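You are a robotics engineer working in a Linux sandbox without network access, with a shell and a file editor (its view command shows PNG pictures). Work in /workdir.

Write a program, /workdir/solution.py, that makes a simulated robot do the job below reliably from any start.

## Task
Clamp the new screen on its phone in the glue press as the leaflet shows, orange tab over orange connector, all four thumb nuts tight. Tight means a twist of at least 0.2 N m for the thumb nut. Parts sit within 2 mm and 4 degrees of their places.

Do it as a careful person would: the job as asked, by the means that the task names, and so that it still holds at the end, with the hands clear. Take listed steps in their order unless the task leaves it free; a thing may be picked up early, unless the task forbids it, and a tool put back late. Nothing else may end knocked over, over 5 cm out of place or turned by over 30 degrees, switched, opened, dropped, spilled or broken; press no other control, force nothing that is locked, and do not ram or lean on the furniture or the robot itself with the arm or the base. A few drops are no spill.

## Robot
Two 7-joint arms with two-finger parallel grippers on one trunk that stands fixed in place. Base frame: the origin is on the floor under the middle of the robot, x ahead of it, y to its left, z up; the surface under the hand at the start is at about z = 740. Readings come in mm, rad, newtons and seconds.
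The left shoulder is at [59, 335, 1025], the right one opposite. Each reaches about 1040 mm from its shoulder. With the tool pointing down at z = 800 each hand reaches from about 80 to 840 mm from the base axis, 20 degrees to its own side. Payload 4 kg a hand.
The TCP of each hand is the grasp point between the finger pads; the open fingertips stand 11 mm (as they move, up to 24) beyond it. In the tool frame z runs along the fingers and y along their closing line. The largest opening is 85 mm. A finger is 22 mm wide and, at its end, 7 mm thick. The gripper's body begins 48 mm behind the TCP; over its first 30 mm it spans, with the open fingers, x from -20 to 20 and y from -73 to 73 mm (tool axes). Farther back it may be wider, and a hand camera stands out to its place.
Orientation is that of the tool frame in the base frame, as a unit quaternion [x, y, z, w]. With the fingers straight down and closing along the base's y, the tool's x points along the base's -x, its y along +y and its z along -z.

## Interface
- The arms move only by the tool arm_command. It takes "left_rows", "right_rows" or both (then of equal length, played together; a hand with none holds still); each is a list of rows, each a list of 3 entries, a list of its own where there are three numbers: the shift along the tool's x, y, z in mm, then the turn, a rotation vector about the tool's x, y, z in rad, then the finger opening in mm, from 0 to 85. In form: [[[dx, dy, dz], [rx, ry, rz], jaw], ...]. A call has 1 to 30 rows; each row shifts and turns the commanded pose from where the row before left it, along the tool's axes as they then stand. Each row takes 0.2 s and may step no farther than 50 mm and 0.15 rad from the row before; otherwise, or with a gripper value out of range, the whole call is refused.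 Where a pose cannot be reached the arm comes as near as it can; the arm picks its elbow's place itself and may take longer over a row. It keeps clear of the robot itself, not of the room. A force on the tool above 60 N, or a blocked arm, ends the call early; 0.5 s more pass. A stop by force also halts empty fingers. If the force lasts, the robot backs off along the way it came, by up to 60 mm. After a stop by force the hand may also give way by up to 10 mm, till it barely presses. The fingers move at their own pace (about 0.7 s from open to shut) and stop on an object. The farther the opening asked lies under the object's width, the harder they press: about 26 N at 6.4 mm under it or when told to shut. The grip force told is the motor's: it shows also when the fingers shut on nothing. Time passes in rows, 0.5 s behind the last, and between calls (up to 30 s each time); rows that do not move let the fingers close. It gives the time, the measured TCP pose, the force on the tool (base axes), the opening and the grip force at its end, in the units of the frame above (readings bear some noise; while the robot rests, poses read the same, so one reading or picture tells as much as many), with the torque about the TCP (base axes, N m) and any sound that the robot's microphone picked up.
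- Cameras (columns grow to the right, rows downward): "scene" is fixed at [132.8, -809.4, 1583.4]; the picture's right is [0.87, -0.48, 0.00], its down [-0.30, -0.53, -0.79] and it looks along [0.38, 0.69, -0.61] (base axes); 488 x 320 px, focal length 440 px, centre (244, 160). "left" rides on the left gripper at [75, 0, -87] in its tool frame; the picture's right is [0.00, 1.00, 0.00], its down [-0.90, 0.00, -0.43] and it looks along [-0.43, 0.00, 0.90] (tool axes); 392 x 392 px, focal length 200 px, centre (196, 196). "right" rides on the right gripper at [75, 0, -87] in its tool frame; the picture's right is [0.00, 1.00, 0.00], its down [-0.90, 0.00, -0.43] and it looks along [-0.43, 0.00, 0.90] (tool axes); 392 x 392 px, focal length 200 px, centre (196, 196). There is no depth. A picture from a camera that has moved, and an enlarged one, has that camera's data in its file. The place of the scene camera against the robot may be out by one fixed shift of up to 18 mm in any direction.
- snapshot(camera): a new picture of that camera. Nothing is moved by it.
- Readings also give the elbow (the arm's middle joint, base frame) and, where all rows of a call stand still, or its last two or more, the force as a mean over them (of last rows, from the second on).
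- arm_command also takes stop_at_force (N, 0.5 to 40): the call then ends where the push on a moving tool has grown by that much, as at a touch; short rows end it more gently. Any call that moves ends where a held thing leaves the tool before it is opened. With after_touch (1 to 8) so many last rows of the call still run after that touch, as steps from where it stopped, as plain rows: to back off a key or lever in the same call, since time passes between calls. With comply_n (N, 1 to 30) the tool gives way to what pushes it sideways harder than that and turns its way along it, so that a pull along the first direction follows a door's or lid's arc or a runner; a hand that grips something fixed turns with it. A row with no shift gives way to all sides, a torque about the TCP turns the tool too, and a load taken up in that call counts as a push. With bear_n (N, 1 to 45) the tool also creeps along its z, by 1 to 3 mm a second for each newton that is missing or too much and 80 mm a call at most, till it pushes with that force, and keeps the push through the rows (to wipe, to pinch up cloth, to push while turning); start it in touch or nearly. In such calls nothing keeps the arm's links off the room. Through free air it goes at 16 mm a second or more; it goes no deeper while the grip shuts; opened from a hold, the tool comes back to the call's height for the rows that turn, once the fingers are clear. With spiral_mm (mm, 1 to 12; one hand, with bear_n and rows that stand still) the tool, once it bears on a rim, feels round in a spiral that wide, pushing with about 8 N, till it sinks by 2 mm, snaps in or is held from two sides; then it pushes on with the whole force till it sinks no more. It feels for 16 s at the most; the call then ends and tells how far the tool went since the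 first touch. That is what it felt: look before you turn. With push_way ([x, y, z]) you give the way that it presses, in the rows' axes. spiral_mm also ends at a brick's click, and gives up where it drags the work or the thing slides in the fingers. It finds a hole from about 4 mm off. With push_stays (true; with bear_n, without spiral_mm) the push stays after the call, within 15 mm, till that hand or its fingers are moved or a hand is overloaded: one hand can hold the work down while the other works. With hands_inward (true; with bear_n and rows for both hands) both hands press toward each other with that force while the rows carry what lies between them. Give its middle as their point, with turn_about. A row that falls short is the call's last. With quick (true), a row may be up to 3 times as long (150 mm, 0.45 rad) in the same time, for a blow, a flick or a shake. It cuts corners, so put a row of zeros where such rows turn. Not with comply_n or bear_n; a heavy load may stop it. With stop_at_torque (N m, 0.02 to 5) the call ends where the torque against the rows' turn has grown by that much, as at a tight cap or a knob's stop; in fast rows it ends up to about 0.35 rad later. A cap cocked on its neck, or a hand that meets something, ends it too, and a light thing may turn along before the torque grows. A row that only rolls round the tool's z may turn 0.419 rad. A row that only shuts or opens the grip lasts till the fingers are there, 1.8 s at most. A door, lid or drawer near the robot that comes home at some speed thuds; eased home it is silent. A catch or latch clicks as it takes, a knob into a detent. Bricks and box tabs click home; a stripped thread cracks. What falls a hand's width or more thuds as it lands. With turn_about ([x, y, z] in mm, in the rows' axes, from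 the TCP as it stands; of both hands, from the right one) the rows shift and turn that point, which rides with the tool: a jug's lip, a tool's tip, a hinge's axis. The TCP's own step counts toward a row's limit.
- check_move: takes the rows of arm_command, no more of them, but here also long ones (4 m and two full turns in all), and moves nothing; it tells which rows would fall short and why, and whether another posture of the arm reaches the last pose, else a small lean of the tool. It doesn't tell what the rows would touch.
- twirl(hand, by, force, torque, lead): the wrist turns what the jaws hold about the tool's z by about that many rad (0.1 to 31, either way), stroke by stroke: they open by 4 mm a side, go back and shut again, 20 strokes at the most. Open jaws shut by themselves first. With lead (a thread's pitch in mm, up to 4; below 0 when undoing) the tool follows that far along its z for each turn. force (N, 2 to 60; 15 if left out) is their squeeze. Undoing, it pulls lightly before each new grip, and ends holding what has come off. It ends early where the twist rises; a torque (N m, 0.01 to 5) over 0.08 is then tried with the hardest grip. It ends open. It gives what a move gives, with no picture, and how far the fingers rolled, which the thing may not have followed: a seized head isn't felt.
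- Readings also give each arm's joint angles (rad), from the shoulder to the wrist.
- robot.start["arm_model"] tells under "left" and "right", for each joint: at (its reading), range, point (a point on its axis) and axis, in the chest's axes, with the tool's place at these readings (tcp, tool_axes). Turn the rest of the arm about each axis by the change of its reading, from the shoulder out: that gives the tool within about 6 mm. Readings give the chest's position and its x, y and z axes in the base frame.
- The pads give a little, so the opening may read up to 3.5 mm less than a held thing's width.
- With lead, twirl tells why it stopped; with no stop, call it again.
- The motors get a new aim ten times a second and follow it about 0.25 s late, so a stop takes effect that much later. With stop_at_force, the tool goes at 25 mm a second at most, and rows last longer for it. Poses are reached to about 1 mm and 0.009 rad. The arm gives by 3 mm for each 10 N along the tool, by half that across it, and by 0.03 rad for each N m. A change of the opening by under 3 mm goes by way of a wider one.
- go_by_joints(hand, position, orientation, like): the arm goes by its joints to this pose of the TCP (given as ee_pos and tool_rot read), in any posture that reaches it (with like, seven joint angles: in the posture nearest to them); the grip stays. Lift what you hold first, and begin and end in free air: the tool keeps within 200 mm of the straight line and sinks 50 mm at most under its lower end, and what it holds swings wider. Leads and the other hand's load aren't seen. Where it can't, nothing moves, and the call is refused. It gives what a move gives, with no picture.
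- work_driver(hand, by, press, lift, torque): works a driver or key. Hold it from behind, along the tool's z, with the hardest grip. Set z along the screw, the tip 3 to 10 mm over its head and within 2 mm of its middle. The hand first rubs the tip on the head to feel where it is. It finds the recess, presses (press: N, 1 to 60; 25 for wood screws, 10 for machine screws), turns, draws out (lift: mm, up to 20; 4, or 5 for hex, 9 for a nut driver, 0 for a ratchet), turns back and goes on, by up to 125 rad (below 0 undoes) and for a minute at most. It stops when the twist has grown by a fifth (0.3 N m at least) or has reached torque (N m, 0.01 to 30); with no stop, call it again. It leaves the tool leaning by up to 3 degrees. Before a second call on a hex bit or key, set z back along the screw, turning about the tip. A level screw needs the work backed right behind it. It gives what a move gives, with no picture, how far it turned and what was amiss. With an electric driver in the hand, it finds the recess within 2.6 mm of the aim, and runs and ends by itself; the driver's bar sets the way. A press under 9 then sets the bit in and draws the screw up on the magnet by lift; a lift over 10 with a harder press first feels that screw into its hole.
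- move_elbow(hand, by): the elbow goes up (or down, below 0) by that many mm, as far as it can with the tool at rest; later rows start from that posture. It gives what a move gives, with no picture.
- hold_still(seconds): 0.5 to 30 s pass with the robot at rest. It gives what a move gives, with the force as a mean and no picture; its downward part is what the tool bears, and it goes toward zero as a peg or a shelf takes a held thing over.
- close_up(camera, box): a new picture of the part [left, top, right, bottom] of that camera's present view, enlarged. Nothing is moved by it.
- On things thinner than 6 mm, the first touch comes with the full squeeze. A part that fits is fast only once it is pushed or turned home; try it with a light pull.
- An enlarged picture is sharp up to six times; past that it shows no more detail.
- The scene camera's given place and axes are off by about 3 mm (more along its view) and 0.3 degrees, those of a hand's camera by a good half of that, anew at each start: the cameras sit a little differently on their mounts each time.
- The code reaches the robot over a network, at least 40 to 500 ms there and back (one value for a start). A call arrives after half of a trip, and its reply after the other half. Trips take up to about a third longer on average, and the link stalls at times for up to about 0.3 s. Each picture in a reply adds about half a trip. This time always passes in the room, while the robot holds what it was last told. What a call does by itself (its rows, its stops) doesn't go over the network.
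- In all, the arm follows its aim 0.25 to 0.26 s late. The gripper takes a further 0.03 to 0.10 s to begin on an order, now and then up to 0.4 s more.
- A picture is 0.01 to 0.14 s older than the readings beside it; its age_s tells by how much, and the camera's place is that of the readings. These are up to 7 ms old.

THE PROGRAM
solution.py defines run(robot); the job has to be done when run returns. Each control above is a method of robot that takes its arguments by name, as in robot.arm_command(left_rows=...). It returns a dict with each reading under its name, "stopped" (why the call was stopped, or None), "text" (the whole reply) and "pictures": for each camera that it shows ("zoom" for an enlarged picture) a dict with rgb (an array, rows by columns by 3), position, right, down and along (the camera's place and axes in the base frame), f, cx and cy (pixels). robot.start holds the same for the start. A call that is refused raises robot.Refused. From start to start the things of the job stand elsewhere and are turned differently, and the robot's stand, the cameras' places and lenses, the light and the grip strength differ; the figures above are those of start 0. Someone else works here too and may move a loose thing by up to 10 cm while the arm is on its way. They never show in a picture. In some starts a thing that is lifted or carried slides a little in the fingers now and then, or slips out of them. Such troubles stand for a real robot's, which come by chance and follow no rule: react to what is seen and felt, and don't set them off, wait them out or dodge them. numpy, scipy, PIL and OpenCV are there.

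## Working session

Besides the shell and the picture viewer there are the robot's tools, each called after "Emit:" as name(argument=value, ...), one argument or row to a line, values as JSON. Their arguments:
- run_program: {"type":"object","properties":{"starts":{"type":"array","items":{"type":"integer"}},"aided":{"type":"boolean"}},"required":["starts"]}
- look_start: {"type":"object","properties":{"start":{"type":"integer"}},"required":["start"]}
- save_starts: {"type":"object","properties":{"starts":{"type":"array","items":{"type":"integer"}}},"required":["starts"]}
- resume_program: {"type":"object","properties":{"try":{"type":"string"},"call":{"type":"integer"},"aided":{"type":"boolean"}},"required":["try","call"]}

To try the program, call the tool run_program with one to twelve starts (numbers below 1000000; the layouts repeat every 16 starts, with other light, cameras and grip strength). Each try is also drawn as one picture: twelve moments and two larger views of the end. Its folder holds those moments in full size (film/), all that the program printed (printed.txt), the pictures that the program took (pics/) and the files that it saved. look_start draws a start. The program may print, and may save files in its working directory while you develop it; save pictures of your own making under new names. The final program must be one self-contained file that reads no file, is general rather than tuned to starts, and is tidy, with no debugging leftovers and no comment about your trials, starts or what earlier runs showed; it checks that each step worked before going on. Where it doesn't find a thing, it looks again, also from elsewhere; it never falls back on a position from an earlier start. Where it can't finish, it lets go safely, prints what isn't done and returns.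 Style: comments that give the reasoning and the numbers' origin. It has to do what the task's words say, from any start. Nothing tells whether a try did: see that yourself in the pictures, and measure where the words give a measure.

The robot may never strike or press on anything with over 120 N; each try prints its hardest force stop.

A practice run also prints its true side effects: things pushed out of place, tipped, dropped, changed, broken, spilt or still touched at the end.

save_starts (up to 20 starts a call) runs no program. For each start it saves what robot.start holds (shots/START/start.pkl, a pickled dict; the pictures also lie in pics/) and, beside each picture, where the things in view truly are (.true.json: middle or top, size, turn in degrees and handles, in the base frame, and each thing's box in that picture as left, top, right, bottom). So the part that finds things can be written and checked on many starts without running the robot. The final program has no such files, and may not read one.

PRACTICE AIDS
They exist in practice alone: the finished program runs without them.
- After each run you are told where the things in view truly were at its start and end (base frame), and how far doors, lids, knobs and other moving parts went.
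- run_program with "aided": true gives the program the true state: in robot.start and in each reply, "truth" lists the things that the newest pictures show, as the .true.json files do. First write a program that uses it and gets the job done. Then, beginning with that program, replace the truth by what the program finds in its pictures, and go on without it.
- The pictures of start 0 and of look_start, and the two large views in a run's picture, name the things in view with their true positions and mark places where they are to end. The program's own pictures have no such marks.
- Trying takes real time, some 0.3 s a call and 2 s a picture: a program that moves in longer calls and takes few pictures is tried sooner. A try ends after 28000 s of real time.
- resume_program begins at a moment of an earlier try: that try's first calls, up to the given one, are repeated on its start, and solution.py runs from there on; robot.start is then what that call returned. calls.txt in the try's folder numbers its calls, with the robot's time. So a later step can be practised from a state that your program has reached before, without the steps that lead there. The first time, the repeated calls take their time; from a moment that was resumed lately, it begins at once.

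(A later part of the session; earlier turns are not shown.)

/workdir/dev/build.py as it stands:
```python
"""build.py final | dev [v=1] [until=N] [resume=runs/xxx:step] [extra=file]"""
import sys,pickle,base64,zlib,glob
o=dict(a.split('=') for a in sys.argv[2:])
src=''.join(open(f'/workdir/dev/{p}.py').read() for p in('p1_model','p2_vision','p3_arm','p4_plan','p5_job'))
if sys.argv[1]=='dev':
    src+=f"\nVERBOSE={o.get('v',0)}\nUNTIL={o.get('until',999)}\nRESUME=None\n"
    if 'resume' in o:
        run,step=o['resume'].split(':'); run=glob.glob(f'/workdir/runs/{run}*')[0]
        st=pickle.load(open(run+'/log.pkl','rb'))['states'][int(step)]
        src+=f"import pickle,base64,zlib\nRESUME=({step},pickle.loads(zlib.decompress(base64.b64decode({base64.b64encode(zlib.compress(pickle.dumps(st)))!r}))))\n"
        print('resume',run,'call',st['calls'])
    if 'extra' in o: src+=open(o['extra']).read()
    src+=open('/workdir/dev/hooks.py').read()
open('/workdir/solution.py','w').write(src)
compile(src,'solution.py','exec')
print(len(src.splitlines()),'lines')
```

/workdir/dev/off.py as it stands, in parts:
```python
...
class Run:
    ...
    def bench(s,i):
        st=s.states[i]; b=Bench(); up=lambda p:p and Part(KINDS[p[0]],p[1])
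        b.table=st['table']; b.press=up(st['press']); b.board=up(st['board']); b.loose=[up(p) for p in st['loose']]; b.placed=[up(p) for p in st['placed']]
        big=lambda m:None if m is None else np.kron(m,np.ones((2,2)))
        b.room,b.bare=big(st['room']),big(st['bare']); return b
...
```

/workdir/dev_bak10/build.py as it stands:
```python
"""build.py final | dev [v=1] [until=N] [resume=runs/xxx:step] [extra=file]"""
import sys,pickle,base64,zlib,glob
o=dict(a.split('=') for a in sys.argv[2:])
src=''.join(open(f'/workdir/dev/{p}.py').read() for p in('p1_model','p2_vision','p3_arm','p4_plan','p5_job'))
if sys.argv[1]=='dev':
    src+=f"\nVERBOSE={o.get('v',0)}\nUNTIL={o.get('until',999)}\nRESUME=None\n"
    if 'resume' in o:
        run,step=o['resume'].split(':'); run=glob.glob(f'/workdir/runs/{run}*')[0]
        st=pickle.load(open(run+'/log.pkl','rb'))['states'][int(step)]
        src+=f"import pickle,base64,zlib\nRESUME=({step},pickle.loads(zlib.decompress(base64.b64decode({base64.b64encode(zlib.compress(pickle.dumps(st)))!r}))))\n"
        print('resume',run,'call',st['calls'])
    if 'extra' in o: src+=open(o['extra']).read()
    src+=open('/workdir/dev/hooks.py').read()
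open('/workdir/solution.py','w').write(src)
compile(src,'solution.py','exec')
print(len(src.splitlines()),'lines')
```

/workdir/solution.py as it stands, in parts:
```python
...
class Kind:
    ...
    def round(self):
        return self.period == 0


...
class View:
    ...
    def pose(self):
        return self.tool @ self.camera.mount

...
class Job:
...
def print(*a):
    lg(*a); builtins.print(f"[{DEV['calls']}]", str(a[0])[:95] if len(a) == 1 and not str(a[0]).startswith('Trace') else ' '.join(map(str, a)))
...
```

```bash
cd /workdir; cat dev/p4_plan.py
```

```text
# ------------------------------------------------------------------------------------------------
# What is known of the bench
# ------------------------------------------------------------------------------------------------

# Doubts about a pose, along and about the part's own axes.
ANY_POSE = (8, 8, 5, 0.1, 0.1, 0.1)
AT_REST = (8, 8, 0.02, 1e-4, 1e-4, 0.1)
PLACED = (2, 2, 0.7, 0.01, 0.01, 0.03)
SEEN, WELL_SEEN = 0.55, 0.7  # a part counts as seen where this share of its edges fits


class Bench:
    def __init__(self):
        self.table = 740.0  # roughly; a touch on the press tells it exactly
        self.press = self.board = None
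        self.loose, self.placed = [], []
        self.room = self.bare = None  # maps: distance from tall things, and from all but bare bench

    @property
    def parts(self):
        return [part for part in (self.press, self.board) if part] + self.loose + self.placed

    @property
    def top(self):
        """The height of the highest thing that a hand has to pass over."""
        return max(part.top for part in self.parts)

    def on_press(self, height, stud=(0, 0)):
        return self.press.pose @ level_pose(*stud, height)

    def place(self, part):
        self.loose.remove(part)
        self.placed.append(part)

    def layer(self, kind):
        return next((part for part in self.placed if part.kind is kind), None)

    def loose_parts(self, kind):
        parts = [part for part in self.loose if part.kind is kind]
        if not parts:
            raise Trouble(f'no {kind.name} is found')
        return parts

    def missing(self):
        """The kinds of which fewer parts are known than the job needs."""
        known = [part.true_kind for part in self.loose + self.placed]
        return [kind for kind, count in NEEDED.items() if known.count(kind) < count]

    def surface_under(self, kind, points):
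        """The heights at which a kind of part is borne at these places."""
        heights = np.full(len(points), self.table)
        for below in (self.board, self.press, *self.placed):
            if below and not below.kind.round:
                # What is not yet in the phone lies on its rim.
                rise = MOULD_FLOOR if below.kind is MOULD else below.kind.size[2]
                over = below.beside(points)[0] < 0
                if below is self.board and kind in (PHONE, SCREEN) and over.all():
                    rise = PEDESTAL_HEIGHT
                heights[over] = below.pose[2, 3] + rise
        return heights

    def resting(self, kind, flat):
        """How a part lies at this place: as low as all under it allows. So the mould may lie
        aslant, with one end on the parts board. The outermost 2 mm are too doubtful to count."""
        x, y = (0, 0) if kind.round else np.array(kind.size[:2]) / 2 - 2
        spots = filled(block((-x, x), (-y, y), (0, 0)), 4)
        heights = self.surface_under(kind, carry(flat, spots)) - flat[2, 3]
        if np.ptp(heights) == 0:
            return raised(flat, heights[0])
        along, across, z = linprog(UP, -(spots + UP), -heights, bounds=(None, None)).x
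        return nudged(flat, (0, 0, z, across, -along, 0))

    def locate(self, kind, views, guess, reach, margin=0.08):
        """Fits a part's pose, and returns it with the share of edges that fit. The part is taken
        to rest on what is known, which is more exact, unless a free pose fits better by the
        margin."""
        if kind in ON_SIDE.values():  # so small an outline hardly shows its turn to the search
            turned = [level_pose(*guess[:3, 3], yaw) for yaw in np.arange(0, kind.period, 0.53)]
            return best_of(fit(kind, views, self.resting(kind, pose), (*AT_REST[:5], 0.4), reach)
                           for pose in turned)
        # A round part's turn is free, so the grips tried can be parallel to the press's sides.
        flat = level_pose(*guess[:3, 3], yaw_of(self.press.pose if kind.round else guess))
        rest, rest_share = fit(kind, views, self.resting(kind, flat), AT_REST, reach)
        # The phone's rim confuses the screen's edges too much to tell its height.
        on_phone = kind is SCREEN and self.placed and apart(rest, self.press.pose) < 6
        if rest_share > 1 - margin or on_phone:
            return rest, rest_share
        free, free_share = fit(kind, views, flat if kind.round else guess, ANY_POSE, reach)
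        better = free_share > rest_share + margin and not self.sunk(kind, free)
        return (free, free_share) if better else (rest, rest_share)

    def sunk(self, kind, pose):
        return Part(kind, pose).corners()[:, 2].min() < self.table - 3

    def find_press(self, views):
        for _, guess in search(PRESS, views, self.table + BASE_HEIGHT)[:3]:
            pose, share = fit(PRESS, views, guess, AT_REST, 5)
            if share > 0.1:
                # The leaflet shows the orange ends at the right, which is towards -y.
                self.press = Part(PRESS, pose @ level_pose(yaw=np.pi * (pose[1, 0] > 0)))
                return

    def find_loose(self, views):
        """Looks for each part that isn't known, large ones first: the orange tab would pass for a
        buffer and the plate's knob for a nut, but they lie inside the outlines found before."""
        for score, guess in search(BOARD, views, self.table)[:1]:
            if score > 0.6:
                self.board = Part(BOARD, fit(BOARD, views, guess, AT_REST)[0])
        # Seen aslant, what stands high on the press would pass for a part that lies behind it.
        knobs = [Part(NUT, raised(part.pose, KNOB_TOP - NUT.size[2]))
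                 for part in self.placed if part.kind is PLATE]
        for part, view in product(knobs + [part for part in self.placed if part.kind.round], views):
            view.hide(part.corners())
        for kind in dict.fromkeys(self.missing()):
            if kind.round and self.room is None:
                self.draw_maps(views)
            if kind.round and knobs:
                self.find_on_studs(kind, views)
            self.find(kind, views)
        if self.room is None:
            self.draw_maps(views)

    def find_on_studs(self, kind, views):
        """Looks for buffers or nuts that have been left somewhere along a stud."""
        level = BUFFER_LEVEL if kind is BUFFER else NUT_LEVEL
        for stud in STUDS:
            seat = Part(kind, self.on_press(level, stud))
            if kind in self.missing() and not self.taken(kind, seat.pose):
                pose, share = best_of(
                    fit(kind, self.best_views(views, seat), self.on_press(height, stud),
                        (0.5, 0.5, 3, 0.01, 0.01, 0), 3)
                    for height in np.arange(level, STUD_HEIGHT + 3, 3))
                if share > SEEN:
                    self.loose.append(Part(kind, pose))
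                    for view in views:
                        view.hide(self.loose[-1].corners())

    def find(self, kind, views):
        """Searches the bench, the rests on the parts board and the top of the press, where a part
        may have fallen. What fits in all views counts first; the height of the rest is in doubt."""
        heights = [self.table, self.table + PEDESTAL_HEIGHT][::-1 if kind in (PHONE, SCREEN) else 1]
        heights += list(self.surface_under(kind, self.press.pose[None, :3, 3]))
        fallen = [shape for shape in (NUT_ON_HEAD, *ON_SIDE.values()) if shape.upright is kind]
        doubtful = []
        for shape, height in product([kind] + fallen, heights):
            for _, guess in search(shape, views, height) if kind in self.missing() else []:
                if kind in self.missing() and not self.taken(kind, guess):
                    best = self.best_views(views, Part(shape, guess))
                    pose, share = self.locate(shape, best, guess, 6, margin=0.4)
                    # A sliver of almost anything fits, so what is out of view counts as a miss.
                    corners = Part(shape, pose).corners()
                    share *= np.any([view.shows(view.project(corners)) for view in best], 0).mean()
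                    # A small part may lie on another loose one, but it doesn't float or sink in.
                    rise = pose[2, 3] - self.surface_under(kind, pose[None, :3, 3])[0]
                    if kind.round and not -5 < rise < 15:
                        continue
                    if share > 0.8 and shape not in ON_SIDE.values():
                        self.add(Part(shape, pose))
                    elif share > 0.45 and not self.amid_tall_things(kind, pose):
                        doubtful.append((share, Part(shape, pose)))
        for _, part in sorted(doubtful, key=lambda candidate: -candidate[0]):
            self.add(part)

    def find_on_press(self, kind, views):
        """Searches close views of the press for a large part that has fallen there. It may lean
        on a stud or on the stack, but a pose at rest counts unless another fits clearly better."""
        known = [part for part in self.loose + self.placed if part.kind is kind]
        if any(part in self.placed or not self.by_press(part.pose) for part in known):
            return
        fits = [self.locate(kind, views, part.pose, 6) for part in known]
        fits = [(pose, share + 0.08) for pose, share in fits]
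        for view in views:
            places = search(kind, [view], self.on_press(STUD_HEIGHT / 2)[2, 3])
            for guess in [guess for _, guess in places if self.by_press(guess)][:2]:
                fits.append(fit(kind, views, search_aslant(kind, views, guess), ANY_POSE, 5))
        fits = [(pose, share) for pose, share in fits if share > 0.45 and not self.sunk(kind, pose)]
        if fits:
            self.loose = [part for part in self.loose if part not in known]
            self.loose.append(Part(kind, best_of(fits)[0]))

    def by_press(self, pose):
        """Whether a large part whose middle lies here may reach over the press."""
        return self.press.beside(pose[:3, 3])[0] < 50

    def add(self, part):
        if part.true_kind in self.missing() and not self.taken(part.true_kind, part.pose):
            self.loose.append(part)

    @staticmethod
    def best_views(views, part):
        """The three views that show most of a part, from nearest."""
        def merit(view):
            shown = view.shows(view.project(part.corners())).mean()
            return shown - apart(view.pose, part.pose) / 1000

        return sorted(views, key=merit)[-3:]

    def amid_tall_things(self, kind, pose):
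        """The map shows tall things too wide, so a small part may lie a little way in."""
        return self.room is not None and look_up(self.room, pose[:3, 3]) < -10 * kind.round

    def taken(self, kind, pose):
        """Whether what seems a part at this pose is rather a piece of something known."""
        if kind.round and self.amid_tall_things(kind, pose):
            return True
        for other in self.loose + self.placed:
            if other.true_kind is kind or (other.kind is PLATE and kind is NUT):
                if apart(other.pose, pose) < 0.7 * kind.size[1]:
                    return True
            elif other.kind in (PHONE, SCREEN) and other.beside(pose[:3, 3])[0] < 3:
                if other in self.loose or (kind.round and other is self.placed[-1]):
                    return True
        return False

    def draw_maps(self, views):
        """All that is neither blue bench, dark floor nor a known part is taken to be tall: the
        wall, the leaflet on its stand, the rack, and whatever no view shows."""
        def distance_from(area):
            return cv2.distanceTransform(1 - area.astype(np.uint8), cv2.DIST_L2, 3)

        rgb, points = top_view(views, self.table), map_points(self.table)
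        lit = rgb.max(-1) > 0.25
        blue = likeness('blue', rgb) > 0.5
        strange = lit & ~blue | (rgb.max(-1) == 0)
        for part in self.parts:
            strange &= part.beside(points)[0] > 12
        tall = cv2.morphologyEx(strange.astype(np.uint8), cv2.MORPH_CLOSE, np.ones((5, 5)))
        tall |= small_patches(1 - tall, 8000)  # the blue and black things printed in the leaflet
        tall = cv2.morphologyEx(tall, cv2.MORPH_OPEN, np.ones((33, 33)))  # wider than a nut
        self.room = distance_from(tall) - distance_from(1 - tall)
        self.bare = distance_from(cv2.medianBlur((~(lit & blue)).astype(np.uint8), 5))

    def free_spots(self, kind):
        """Clear places in front of the robot, where both hands reach down, the best first."""
        x, y = np.array(kind.size[:2]) / 2
        turn = level_pose(z=self.table, yaw=yaw_of(self.press.pose))
        spots = np.array(list(product(range(380, 670, 10), range(-230, 240, 10), [0])))
        covered = spots[:, None] + carry(turn, filled(block((-x, x), (-y, y), (0, 0)), 15))
        gaps = [part.beside(covered)[0] for part in self.parts] + [look_up(self.bare, covered)]
        gaps = np.minimum(np.min(gaps, (0, 2)), 45)  # so much leaves room for the fingers
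        merits = gaps - 0.02 * np.linalg.norm(spots - (540, 0, 0), axis=1)
        for _ in range(50):
            best = spots[np.argmax(merits)]
            yield shifted(turn, best)
            merits[np.linalg.norm(spots - best, axis=1) < 25] = -np.inf

    def free_spot(self, kind):
        return next(self.free_spots(kind))

    def around(self, part, pose):
        """What a hand must keep off when it holds the part at this pose. The stack that the part
        lies flat on is no such thing: its layers are made to be gripped where they lie."""
        gaps = {other: other.beside(pose[:3, 3])[0] for other in self.parts if other is not part}
        return [other for other, gap in gaps.items()
                if gap < 100 and not (gap < 0 and other in self.placed and tilt_of(pose) < 0.05)]

    def crowding(self, points, obstacles):
        """The cost of having the hand's points where they are; infinite if they touch a thing."""
        gaps = np.array([part.clearance(points) for part in obstacles]
                        + [4 * (points[:, 2].min() - self.table + 2)])
        if gaps.min() < 1:
            return np.inf
        tall = look_up(self.room, points).min()
        return 0.08 * (np.maximum(6 - gaps, 0) ** 2).sum() + 0.05 * max(25 - tall, 0)


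# ------------------------------------------------------------------------------------------------
# Choosing hand and grip. Costs only rank the choices; 1 is about as bad as a lean of 8 degrees.
# ------------------------------------------------------------------------------------------------

FINGER_ROOM = 10.0  # the fingers come and go with 5 mm to spare on each side
WORKING_LEAN, MOST_LEAN = np.radians([20, 30])  # at the press, and to fetch a part from far out
FIRST_SWING = 0.7   # a nut is set on with room to turn it by twice this angle


@lru_cache(maxsize=None)
def holds(kind, most_lean):
    """The ways to grip a kind of part, as (cost, the tool's pose in the part's frame). The tool
    may lean about the line along which its fingers close, so that the pads stay upright."""
    by_middle = kind.round or kind is PLATE  # a round thing is gripped, from any side
    headings = np.arange(0, 2 * np.pi, np.pi / 12) if by_middle else (0, np.pi)
    leans = np.arange(0 if by_middle else -most_lean, most_lean + 0.01, np.radians(5))
    shifts = (0, -4, 4) if by_middle else (0, -10, 10, -20, 20)
    ways = []
    for heading, lean, shift, lift in product(headings, leans, shifts, (0, 1.2)[:2 - kind.round]):
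        # The height sets the fingertips' lower corner at kind.tips.
        height = tip_reach(kind.grip) * np.cos(lean) + FINGER_HALF_WIDTH * abs(np.sin(lean))
        # A leaning pad meets the part nearer to that corner; half of this is made up for.
        slant = (height - 5) * np.tan(lean) / 2
        if by_middle and abs(shift - slant) > 7:
            continue
        hold = tool_pose((shift + slant, 0, kind.tips + lift + height), 0, (0, lean, 0))
        cost = 7 * abs(lean) + abs(shift) * (0.12 if by_middle else 0.03) + lift
        ways.append((cost, level_pose(yaw=heading) @ hold))
    return ways


def awkwardness(arm, tool, slack=0):
    """The cost of a pose for an arm; infinite where the arm doesn't get there."""
    over_the_middle = -arm.side * tool[1, 3]
    short = arm.stretch(raised(tool, 15)) - (REACH - 3)  # each mm tips the tool by 0.2 degrees
    if short > slack or over_the_middle > 220 or not LEAST_ROLL <= arm.roll_at(tool) <= MOST_ROLL:
        return np.inf
    past_bounds = arm.past_bounds(tool)
    if past_bounds > 0:
        return np.inf
    inward = -tool[:2, 2] @ (tool[:2, 3] - arm.shoulder[:2]) / apart(tool, pose_of(arm.shoulder))
    # An inward lean swings the elbow out.
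    return (0.002 * over_the_middle + 10 * max(inward, 0) + 0.4 * max(short, 0)
            + 0.04 * max(past_bounds + 25, 0))


def rolled(arm, pose, hold, roll):
    """A round part's pose, turned about the vertical so that the tool on it has this roll."""
    turn = rotation((roll - arm.roll_at(pose @ hold)) * UP)
    return pose_of(pose[:3, 3], turn @ pose[:3, :3])


@dataclass
class Plan:
    cost: float
    arm: Arm
    part: Part
    hold: np.ndarray  # the tool's pose in the part's frame
    goal: np.ndarray  # the part's pose at the end


def best_plan(bench, arms, part, goal, start=None, obstacles=()):
    """The easiest way to bring a part to a goal with one grip, or None."""
    kind, options = part.kind, []
    start = part.pose if start is None else start
    onto_press = goal[2, 3] > bench.table + 1
    if onto_press and kind is NUT_ON_HEAD:  # it wouldn't take the thread
        return None
    swing = FIRST_SWING if kind is NUT and onto_press else 0
    for arm, (cost, hold) in product(arms, holds(kind, WORKING_LEAN if onto_press else MOST_LEAN)):
        pick = start @ hold
        cost += awkwardness(arm, pick, slack=12)
        if cost == np.inf:
            continue
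        if kind.round:  # with the camera on the far side, a lean is outward
            can_swing = arm.stretch(rolled(arm, goal, hold, np.pi - swing) @ hold) <= REACH
            ends = [rolled(arm, goal, hold, np.pi + swing)] if can_swing else []
        else:
            ends = [goal @ level_pose(yaw=yaw) for yaw in np.arange(0, 6, kind.period)]
        for end in ends:
            rolls = arm.roll, arm.roll_at(pick), arm.roll_at(end @ hold)
            # The orange end is best seen from the camera's side, the tool's +x.
            seen_badly = kind in (PHONE, SCREEN) and hold[0, 0] < 0
            total = cost + awkwardness(arm, end @ hold) + 0.1 * abs(np.diff(rolls)).sum()
            options.append(Plan(total + seen_badly, arm, part, hold, end))

    # Clearance takes long to work out, so only for plans that can still win.
    points = hand_points(kind.grip + FINGER_ROOM, kind.grip)
    at_start, at_goal = [bench.around(part, pose) + list(obstacles) for pose in (start, goal)]
    if kind is SCREEN:  # where it lies on the phone, the fingertips have to stay over the rim
        at_start += [layer for layer in bench.placed if layer.kind is PHONE]
    best = None
    for plan in sorted(options, key=lambda plan: plan.cost):
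        if plan.cost >= (best.cost if best else np.inf):
            break
        plan.cost += bench.crowding(carry(start @ plan.hold, points), at_start)
        if plan.cost < (best.cost if best else np.inf):
            plan.cost += bench.crowding(carry(plan.goal @ plan.hold, points), at_goal)
        if plan.cost < (best.cost if best else np.inf):
            best = plan
    return best


def fingertip_at(arm, point, heading):
    """The tool's pose with its shut fingertips at a point, leaning as far as the reach asks."""
    tool = tool_pose(point + tip_reach(0) * UP, heading)
    for _ in range(2):
        tool = arm.within_reach(tool)
        tips = carry(tool, [(a * FINGER_HALF_WIDTH, b * FINGER_THICKNESS, tip_reach(0))
                            for a, b in QUADRANTS])
        tool = shifted(tool, point - (*tips[:, :2].mean(0), tips[:, 2].min()))
    return tool


def best_pull(bench, arm, part):
    """For a flat part that lies too far out to be gripped: how to draw it nearer with the shut
    fingertips behind one of its sides. Returns the arm, the tool's first pose and the way, or
    None."""
    half = np.divide(part.kind.size, 2)
    outline = filled(block((-half[0], half[0]), (-half[1], half[1]), (1.5, 1.5)), 4)
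    others = [other for other in bench.parts if other is not part]
    spot, home = bench.free_spot(part.kind), pose_of(arm.shoulder)
    choices = []
    for side_middle in np.multiply([(1, 0, 0), (-1, 0, 0), (0, 1, 0), (0, -1, 0)], half):
        behind = carry(part.pose, side_middle)
        out = (behind - part.pose[:3, 3]) * (1, 1, 0) / np.linalg.norm(side_middle)
        headings = yaw_of(part.pose) + np.arange(4) * np.pi / 2
        heading = min(headings, key=lambda h: abs(wrapped(h - arm.bearing(behind) - np.pi)))
        # The fingertips are 11 mm to their side, and come down with 6 mm to spare.
        first = fingertip_at(arm, behind + 17 * out + 2 * UP, heading)
        for way in range(0, 100, 6):
            moved = shifted(part.pose, -way * out)
            gain = apart(part.pose, home) - apart(moved, home)
            hand = carry(shifted(first, -way * out), hand_points(0, 0))
            room = min(other.clearance(carry(moved, outline)) for other in others)
            if gain < 0 or room < 2 or bench.crowding(hand, others) > 9:
                break
            if gain > 5:  # best is a place where it can be gripped, else the nearest
                plan = best_plan(bench, [arm], part, spot, start=moved)
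                cost = plan.cost + way / 100 if plan else 100 - gain / 10
                choices.append((cost, arm, first, -(way + 6) * out))
    return min(choices, key=lambda choice: choice[0])[1:] if choices else None


def best_tip(bench, arms, part):
    """For a buffer or a nut on its side: how to push it over with the shut fingertips or, where
    there is no room for that, to roll it on. They are held 3 mm higher than it is when upright, so
    that they meet its upper edge and are clear of it once it is over. Returns the same as
    best_pull."""
    others = bench.around(part, part.pose)
    _, width, height = part.true_kind.size
    back = width / 2 + 15
    choices = []
    for angle in yaw_of(bench.press.pose) + np.arange(16) * np.pi / 8:
        stroke = level_pose(*part.pose[:3, 3], angle)
        along, across, _ = stroke[:3, 0] @ part.pose[:3, :3]
        if abs(along) > 0.55:  # it lands half its height and half its width farther on
            way, cost = (back + 8) * stroke[:3, 0], 3 * (1 - abs(along))
            cost += 6 * (part.true_kind is NUT and along < 0)  # on its head
            landing = level_pose((height + width) / 2 * np.sign(along), 0, 1.5)
            after = Part(part.true_kind, part.pose @ landing)
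        else:
            after = Part(part.kind, part.pose @ level_pose(0, 45 * np.sign(across), 1.5))
            way = (back + 31) * stroke[:3, 0]
            cost = 20 + 3 * abs(along) - apart(after.pose, bench.press.pose) / 20
        room = min([8] + [other.clearance(after.corners(-2)) for other in others])
        for arm, aside, quarter in product(arms, (0, -5, 5, -9, 9), range(4)) if room > 0 else ():
            first = fingertip_at(arm, carry(stroke, (-back, aside, height + 3)),
                                 angle + quarter * np.pi / 2)
            first = raised(first, -13 * np.linalg.norm(lean_of(first)))  # their mean height counts
            total = cost - room / 2 + abs(aside) / 6 + awkwardness(arm, first, slack=30)
            total += 0.1 * abs(arm.roll_at(first) - np.pi)
            hand = carry(first, hand_points(0, 0))
            for share in (0, 0.5, 1) if total < np.inf else ():
                total += bench.crowding(hand + share * way, others)
            if total < np.inf:
                choices.append((total, arm, first, way))
    return min(choices, key=lambda choice: choice[0])[1:] if choices else None


def quarter_turn(front, middle):
    """The tool's first and last pose for turning a nut forward by a quarter, in the nut's frame.
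    The side that lies so far in front comes to be the underside; the middle of the head, at first
    so high, stays over its place. The tool leans back by 55 degrees and then forward by 35, with
    the camera underneath. Each time a corner of the fingertips is 1.3 mm over the bench."""
    lean = np.radians(55)
    tips = (front - 1.3 - FINGER_HALF_WIDTH * np.cos(lean), 0,
            1.3 + FINGER_HALF_WIDTH * np.sin(lean))
    first = tool_pose(tips, np.pi, (0, -lean, 0)) @ level_pose(z=-tip_reach(NUT.grip))
    return first, pose_of((-middle, 0, front), rotation((0, np.pi / 2, 0))) @ first


# From its head onto its side, and from there onto its neck.
QUARTER_TURNS = np.array([quarter_turn(12.55, 4.75), quarter_turn(8.95, 12.55)])


def turning_place(bench, arm, nut):
    """A clear place at which the arm has room to turn a nut over towards the place's x."""
    others = [other for other in bench.parts if other is not nut]
    points = np.vstack([hand_points(NUT.grip + FINGER_ROOM, NUT.grip), filled(LAST_LINK, 25)])
    front = MAP_CORNER[0] + bench.bare.any(1).argmax() + 10  # short of it the map shows the floor

    def cost(tool):
        hand = carry(tool, points)
        low, over_bench = hand[hand[:, 2] < bench.top + 10], hand[hand[:, 0] > front]
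        if (-arm.side * wrist_of(tool)[1] > 150  # the other arm waits on that side
                or bench.press.beside(low)[0].min() < 10
                or look_up(bench.room, over_bench).min(initial=1) < 0):
            return np.inf
        return awkwardness(arm, raised(tool, 30)) + bench.crowding(hand, others)

    for spot in bench.free_spots(nut.kind):
        places = [spot @ level_pose(yaw=yaw) for yaw in np.arange(24) * np.pi / 12]
        costs = [max(map(cost, place @ QUARTER_TURNS.reshape(-1, 4, 4))) for place in places]
        if min(costs) < 4:
            return places[np.argmin(costs)]
    raise Trouble('there is no room to turn a thumb nut over')
```

```bash
cd /workdir; sed -e "s/^XP = .*/XP = {'thumb nut': 0.75}/" dev/x10.py > dev/x12.py
cat >> dev/x12.py <<'EOF'
_turn_over = Job.turn_over
def turn_over(self, nut):
    print(f'  turn over {(nut.pose[:3,3]-self.bench.press.pose[:3,3]).round()}')
    return _turn_over(self, nut)
Job.turn_over = turn_over
EOF
cp -r dev dev_bak11; python3 dev/build.py final && cp solution.py dev/final_035_candidate.py; python3 dev/build.py dev v=1 extra=dev/x12.py; cat dev/p3_arm.py
```

```text
2200 lines
2364 lines
# ------------------------------------------------------------------------------------------------
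# The arms
# ------------------------------------------------------------------------------------------------

# From the arm model: the links from shoulder to elbow, to wrist and to TCP.
UPPER_ARM, FOREARM, WRIST = 420.8, 314.4, 309.5
REACH = UPPER_ARM + FOREARM - 4  # the elbow is never quite straight
# How far to stay from the wall. The links reach about 60 mm beyond the elbow, 50 beyond the wrist.
ELBOW_ROOM, WRIST_ROOM, HAND_ROOM = 85.0, 62.0, 12.0
# The roll is the tool's heading as seen from its shoulder: at pi the camera is on the far side.
# The last joint ends just short of 0 and 2 pi, and near its ends the elbow swings out.
LEAST_ROLL, MOST_ROLL = 0.55, 5.75
GIVE = 0.3  # mm a newton, along the tool
ROW_SHIFT, ROW_TURN, ROW_ROLL, CALL_ROWS = 45.0, 0.145, 0.41, 30  # inside the interface's limits


def tool_pose(position, heading, lean=(0, 0, 0)):
    """The tool pointing down, turned to a heading and then tipped by the rotation vector lean."""
    return pose_of(position, rotation(lean) @ rotation(heading * UP) @ TOOL_DOWN)


def lean_of(tool):
    axis = np.cross(-UP, tool[:3, 2])
    sine = np.linalg.norm(axis)
    return axis * np.arctan2(sine, -tool[2, 2]) / max(sine, 1e-9)


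def heading_of(tool):
    return yaw_of(rotation(-lean_of(tool)) @ tool[:3, :3] @ TOOL_DOWN)


def wrist_of(tool):
    return tool[:3, 3] - WRIST * tool[:3, 2]


class Arm:
    def __init__(self, robot, name):
        self.robot, self.name = robot, name
        self.side = 1 if name == 'left' else -1
        self.shoulder = np.array([60.0, 330.0 * self.side, 1025.0])
        self.read(robot.start)
        self.aim = self.pose
        self.jaw = min(self.width, 85.0)  # the opening asked for
        self.lens = robot.start['pictures'][name]
        self.camera = Camera(self.lens, self.pose)
        self.wall = np.inf  # its y

    def read(self, reply):
        def reading(key):
            return np.array(reply[f'{self.name}_{key}'], float)

        self.pose = pose_of(reading('ee_pos'), Rotation.from_quat(reading('tool_rot')).as_matrix())
        self.width = float(reading('grip_width'))
        self.force, self.torque = reading('contact_force'), reading('wrist_torque')
        self.elbow, self.joints = reading('elbow'), reading('joint angles')
        # The last joint tells the roll roughly, but without doubt about whole turns.
        rough = np.pi - self.side * self.usual_joints()[6]
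        self.roll = rough + wrapped(self.roll_at(self.pose) - rough)

    def bearing(self, position):
        return np.arctan2(position[1] - self.shoulder[1], position[0] - self.shoulder[0])

    def roll_at(self, tool):
        return (heading_of(tool) - self.bearing(tool[:3, 3])) % (2 * np.pi)

    def stretch(self, tool):
        """The distance from shoulder to wrist."""
        return np.linalg.norm(wrist_of(tool) - self.shoulder)

    def within_reach(self, tool):
        """The pose, tipped about the TCP towards the shoulder as far as the arm's length asks."""
        if self.stretch(tool) <= REACH:
            return tool
        home, back = self.shoulder - tool[:3, 3], -tool[:3, 2]
        distance = np.linalg.norm(home)
        allowed = (distance ** 2 + WRIST ** 2 - REACH ** 2) / (2 * distance * WRIST)
        excess = np.arccos(back @ home / distance) - np.arccos(min(allowed, 1))
        axis = np.cross(back, home)
        return pose_of(tool[:3, 3], rotation(axis / np.linalg.norm(axis) * excess) @ tool[:3, :3])

    def past_bounds(self, tool):
        """By how much hand or wrist would be too near the wall."""
        return max(carry(tool, HAND_CORNERS)[:, 1].max() + HAND_ROOM,
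                   wrist_of(tool)[1] + WRIST_ROOM) - self.wall

    def allowed(self, tool):
        """The nearest pose that is within reach and keeps off the wall."""
        tool = self.within_reach(tool)
        return shifted(tool, (0, -max(self.past_bounds(tool), 0), 0))

    def elbow_circle(self, tool):
        """The circle on which the elbow can swing: its middle, and its spokes up and left."""
        line = wrist_of(tool) - self.shoulder
        length = np.linalg.norm(line)
        along = (UPPER_ARM ** 2 - FOREARM ** 2 + length ** 2) / (2 * length)
        left = np.cross(UP, line)
        left *= np.sqrt(max(UPPER_ARM ** 2 - along ** 2, 1)) / np.linalg.norm(left)
        return self.shoulder + along * line / length, np.cross(line / length, left), left

    def swivel(self):
        """The angle by which the elbow has swung to the left from the top of its circle."""
        middle, up, left = self.elbow_circle(self.pose)
        return np.arctan2((self.elbow - middle) @ left, (self.elbow - middle) @ up)

    def raise_elbow(self):
        sag = (1 - np.cos(self.swivel())) * self.elbow_circle(self.pose)[1][2]
        self.read(self.robot.move_elbow(hand=self.name, by=float(sag + 15)))

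    def usual_joints(self):
        """Turned half round and bent backwards, a shoulder or a wrist holds the tool just the
        same, but soon meets a joint's limit. These are the angles with that undone."""
        joints = self.joints.copy()
        for three in (joints[:3], joints[4:]):
            if abs(three[0]) > 2:
                three[:] = wrapped(three * (1, -1, 1) + (np.pi, 0, np.pi))
        return joints

    def unmirror(self):
        """Goes into the usual posture, high over the bench and with the elbow off the wall."""
        if np.array_equal(self.usual_joints(), self.joints):
            return
        self.play(self.way_to(raised(self.aim, max(1050 - self.aim[2, 3], 1)), ROW_SHIFT))
        self.raise_elbow()
        with suppress(self.robot.Refused):  # it is tried again before the next way
            self.read(self.robot.go_by_joints(
                hand=self.name, position=self.pose[:3, 3].tolist(),
                orientation=Rotation.from_matrix(self.pose[:3, :3]).as_quat().tolist(),
                like=self.usual_joints().tolist()))
            self.aim = self.pose

    def rows_clear_of_wall(self, changes):
        """How many of the rows may run before the elbow could get too near the wall. A clockwise
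        roll of the tool swings it left by a quarter of that angle, by half in fast rows."""
        tool, swivel = self.aim, self.swivel()
        limit = max(self.wall - ELBOW_ROOM, self.elbow[1] + 5)
        for count, change in enumerate(changes):
            tool = nudged(tool, change)
            swivel += max(change[5], 0) * (0.5 if change[5] > ROW_TURN else 0.27)
            middle, up, left = self.elbow_circle(tool)
            elbow = middle + np.cos(swivel) * up + np.sin(min(swivel, np.pi / 2)) * left
            if elbow[1] > limit:
                return count
        return len(changes)

    def play(self, changes, **options):
        """Runs rows of six numbers each. Returns why they were stopped, or None."""
        while len(changes):
            if self.rows_clear_of_wall(changes[:3]) < len(changes[:3]) and self.swivel() > 0.1:
                self.raise_elbow()
            count = max(self.rows_clear_of_wall(changes[:CALL_ROWS]), 1)
            part, changes = changes[:count], changes[count:]
            rows = [[change[:3].tolist(), change[3:].tolist(), self.jaw] for change in part]
            reply = self.robot.arm_command(**{f'{self.name}_rows': rows}, **options)
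            self.read(reply)
            self.follow_aim(part, reply['stopped'])
            if 'bear_n' in options:  # the commanded pose has crept along
                self.aim = raised(self.aim, self.pose[2, 3] - self.aim[2, 3] - self.force[2] * GIVE)
            if reply['stopped']:
                return reply['stopped']
        return None

    def follow_aim(self, changes, stopped):
        """Rows move the commanded pose, which no reading tells. The tool comes to rest about
        0.4 mm from it, anew after each move, so a running mean of that error estimates it."""
        def distance(aim):
            return np.linalg.norm(change_between(aim, self.pose) * (1, 1, 1, 100, 100, 100))

        way = []
        for change in changes:
            way += [nudged(self.aim, share * change) for share in np.linspace(0, 1, 21)]
            self.aim = way[-1]
        if stopped:  # it then lies on the rows' line, as far along as the tool got
            self.aim = min(way, key=distance)
        if distance(self.aim) > 4:
            self.aim = self.pose
        elif np.any(changes) and not stopped and np.linalg.norm(self.force) < 3:
            self.aim = nudged(self.aim, change_between(self.aim, self.pose) / 4)

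    def way_to(self, goal, step):
        """Rows along the straight line to a pose, rolling the way that the last joint allows."""
        start, end = self.aim[:3, 3], goal[:3, 3]
        roll = self.roll + wrapped(self.roll_at(self.aim) - self.roll)
        headings = self.bearing(start) + roll, self.bearing(end) + self.roll_at(goal)
        count = int(np.linalg.norm(end - start) / step) + 1
        while True:
            stages = zip(*[np.linspace(a, b, count + 1)[1:] for a, b in (
                (start, end), headings, (lean_of(self.aim), lean_of(goal)))])
            poses = [self.aim] + [self.allowed(tool_pose(*stage)) for stage in stages]
            changes = np.array([change_between(a, b) for a, b in zip(poses, poses[1:])])
            turn = max(np.linalg.norm(changes[:, 3:], axis=1).max(), np.ptp(headings) / count)
            if turn <= ROW_TURN and np.linalg.norm(changes[:, :3], axis=1).max() <= ROW_SHIFT:
                return changes
            count = max(count + 1, int(count * turn / ROW_TURN))

    def move(self, goal):
        """Goes through free air."""
        stopped = self.play(self.way_to(goal, ROW_SHIFT))
        if stopped:
            raise Trouble(f'the {self.name} arm was {stopped}')
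        if np.linalg.norm(self.pose[:3, 3] - self.allowed(goal)[:3, 3]) > 12:
            raise Trouble(f'the {self.name} arm has fallen short')

    def feel(self, goal, step=5.0, force=6.0):
        """Goes until it touches something, and tells whether it did. A stop comes 0.25 s late and
        the arm gives by 1 mm for 3 N, so each mm of the step adds some 4 N to the touch."""
        return self.play(self.way_to(goal, step), stop_at_force=force) is not None

    def rise(self, height):
        self.move(raised(self.aim, height))

    def touch_down(self, depth, force=3.0):
        """Sinks slowly by so much at most, and tells whether it touched something."""
        return self.feel(raised(self.aim, -depth), step=1, force=force)

    def bear_down(self, changes, **options):
        """Runs rows while the tool presses straight down with 4 N."""
        self.play(changes, bear_n=4, push_way=list(-self.pose[2, :3]), **options)

    def lowest(self):
        """The height of the fingertips."""
        return carry(self.pose, np.reshape(finger_bodies(self.width), (-1, 3)))[:, 2].min()

    def settle(self, goal, points, tolerance):
        """Goes to the goal again and again, until it comes to rest with the points (in the tool's
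        frame) within the tolerance of where the goal has them; heights count less. The joints
        stop in steps, so each time the tool leans a hair differently, which brings other steps."""
        for attempt in range(24):
            off = (carry(self.pose, points) - carry(goal, points)) * (1, 1, 0.4)
            if np.linalg.norm(off, axis=1).max() < tolerance * (1 + attempt / 24):
                return
            lean = 0.003 * np.array([np.cos(2.4 * attempt), np.sin(2.4 * attempt), 0])
            self.feel(nudged(goal, (0, 0, 0, *lean)), force=3)

    def turning(self, axis, angle, step):
        """Rows that turn the tool clockwise, as seen from above, about a pose's vertical."""
        upright = np.linalg.norm(lean_of(self.pose)) < 0.02
        count = int(abs(angle) / min(step, ROW_ROLL if upright else ROW_TURN)) + 1
        if upright and apart(self.pose, axis) < 1:  # a pure roll may be faster than other rows
            return [np.array([0, 0, 0, 0, 0, angle / count])] * count
        count = max(count, int(abs(angle) / ROW_TURN) + 1)
        pivot = pose_of(axis[:3, 3])
        turned = pivot @ level_pose(yaw=-angle / count) @ inverse(pivot) @ self.aim
        return [change_between(self.aim, turned)] * count

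    def free_turn(self, axis):
        """How far the tool can turn clockwise about a pose's vertical."""
        pivot = pose_of(axis[:3, 3])
        for angle in np.arange(0, self.roll - LEAST_ROLL, 0.05):
            if self.stretch(pivot @ level_pose(yaw=-angle) @ inverse(pivot) @ self.pose) > REACH:
                return angle
        return self.roll - LEAST_ROLL

    def set_jaw(self, opening):
        self.jaw = float(np.clip(opening, 0, 85))
        self.play([np.zeros(6)])

    def grips(self, kind):
        """The pads give, so the opening may read up to 3.5 mm less than the part's width."""
        return -4 < self.width - kind.grip < 2

    def look(self, points):
        """A close-up that takes in these points."""
        local = carry(inverse(self.pose @ self.camera.mount), points)
        pixels = local[:, :2] / np.maximum(local[:, 2:], 1) * self.lens['f']
        pixels += self.lens['cx'], self.lens['cy']
        whole = len(self.lens['rgb'])
        size = np.clip(np.ptp(pixels, axis=0).max(), whole / 6, whole)  # sharp up to six times
        corner = np.clip((pixels.min(0) + pixels.max(0) - size) / 2, 0, whole - size)
        return self.close_up([*corner, *(corner + size)])

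    def close_up(self, box):
        reply = self.robot.close_up(camera=self.name, box=[float(v) for v in box])
        picture = reply['pictures']['zoom']
        self.camera.note(picture, self.pose)
        return View(picture, self.camera, self.width)
```

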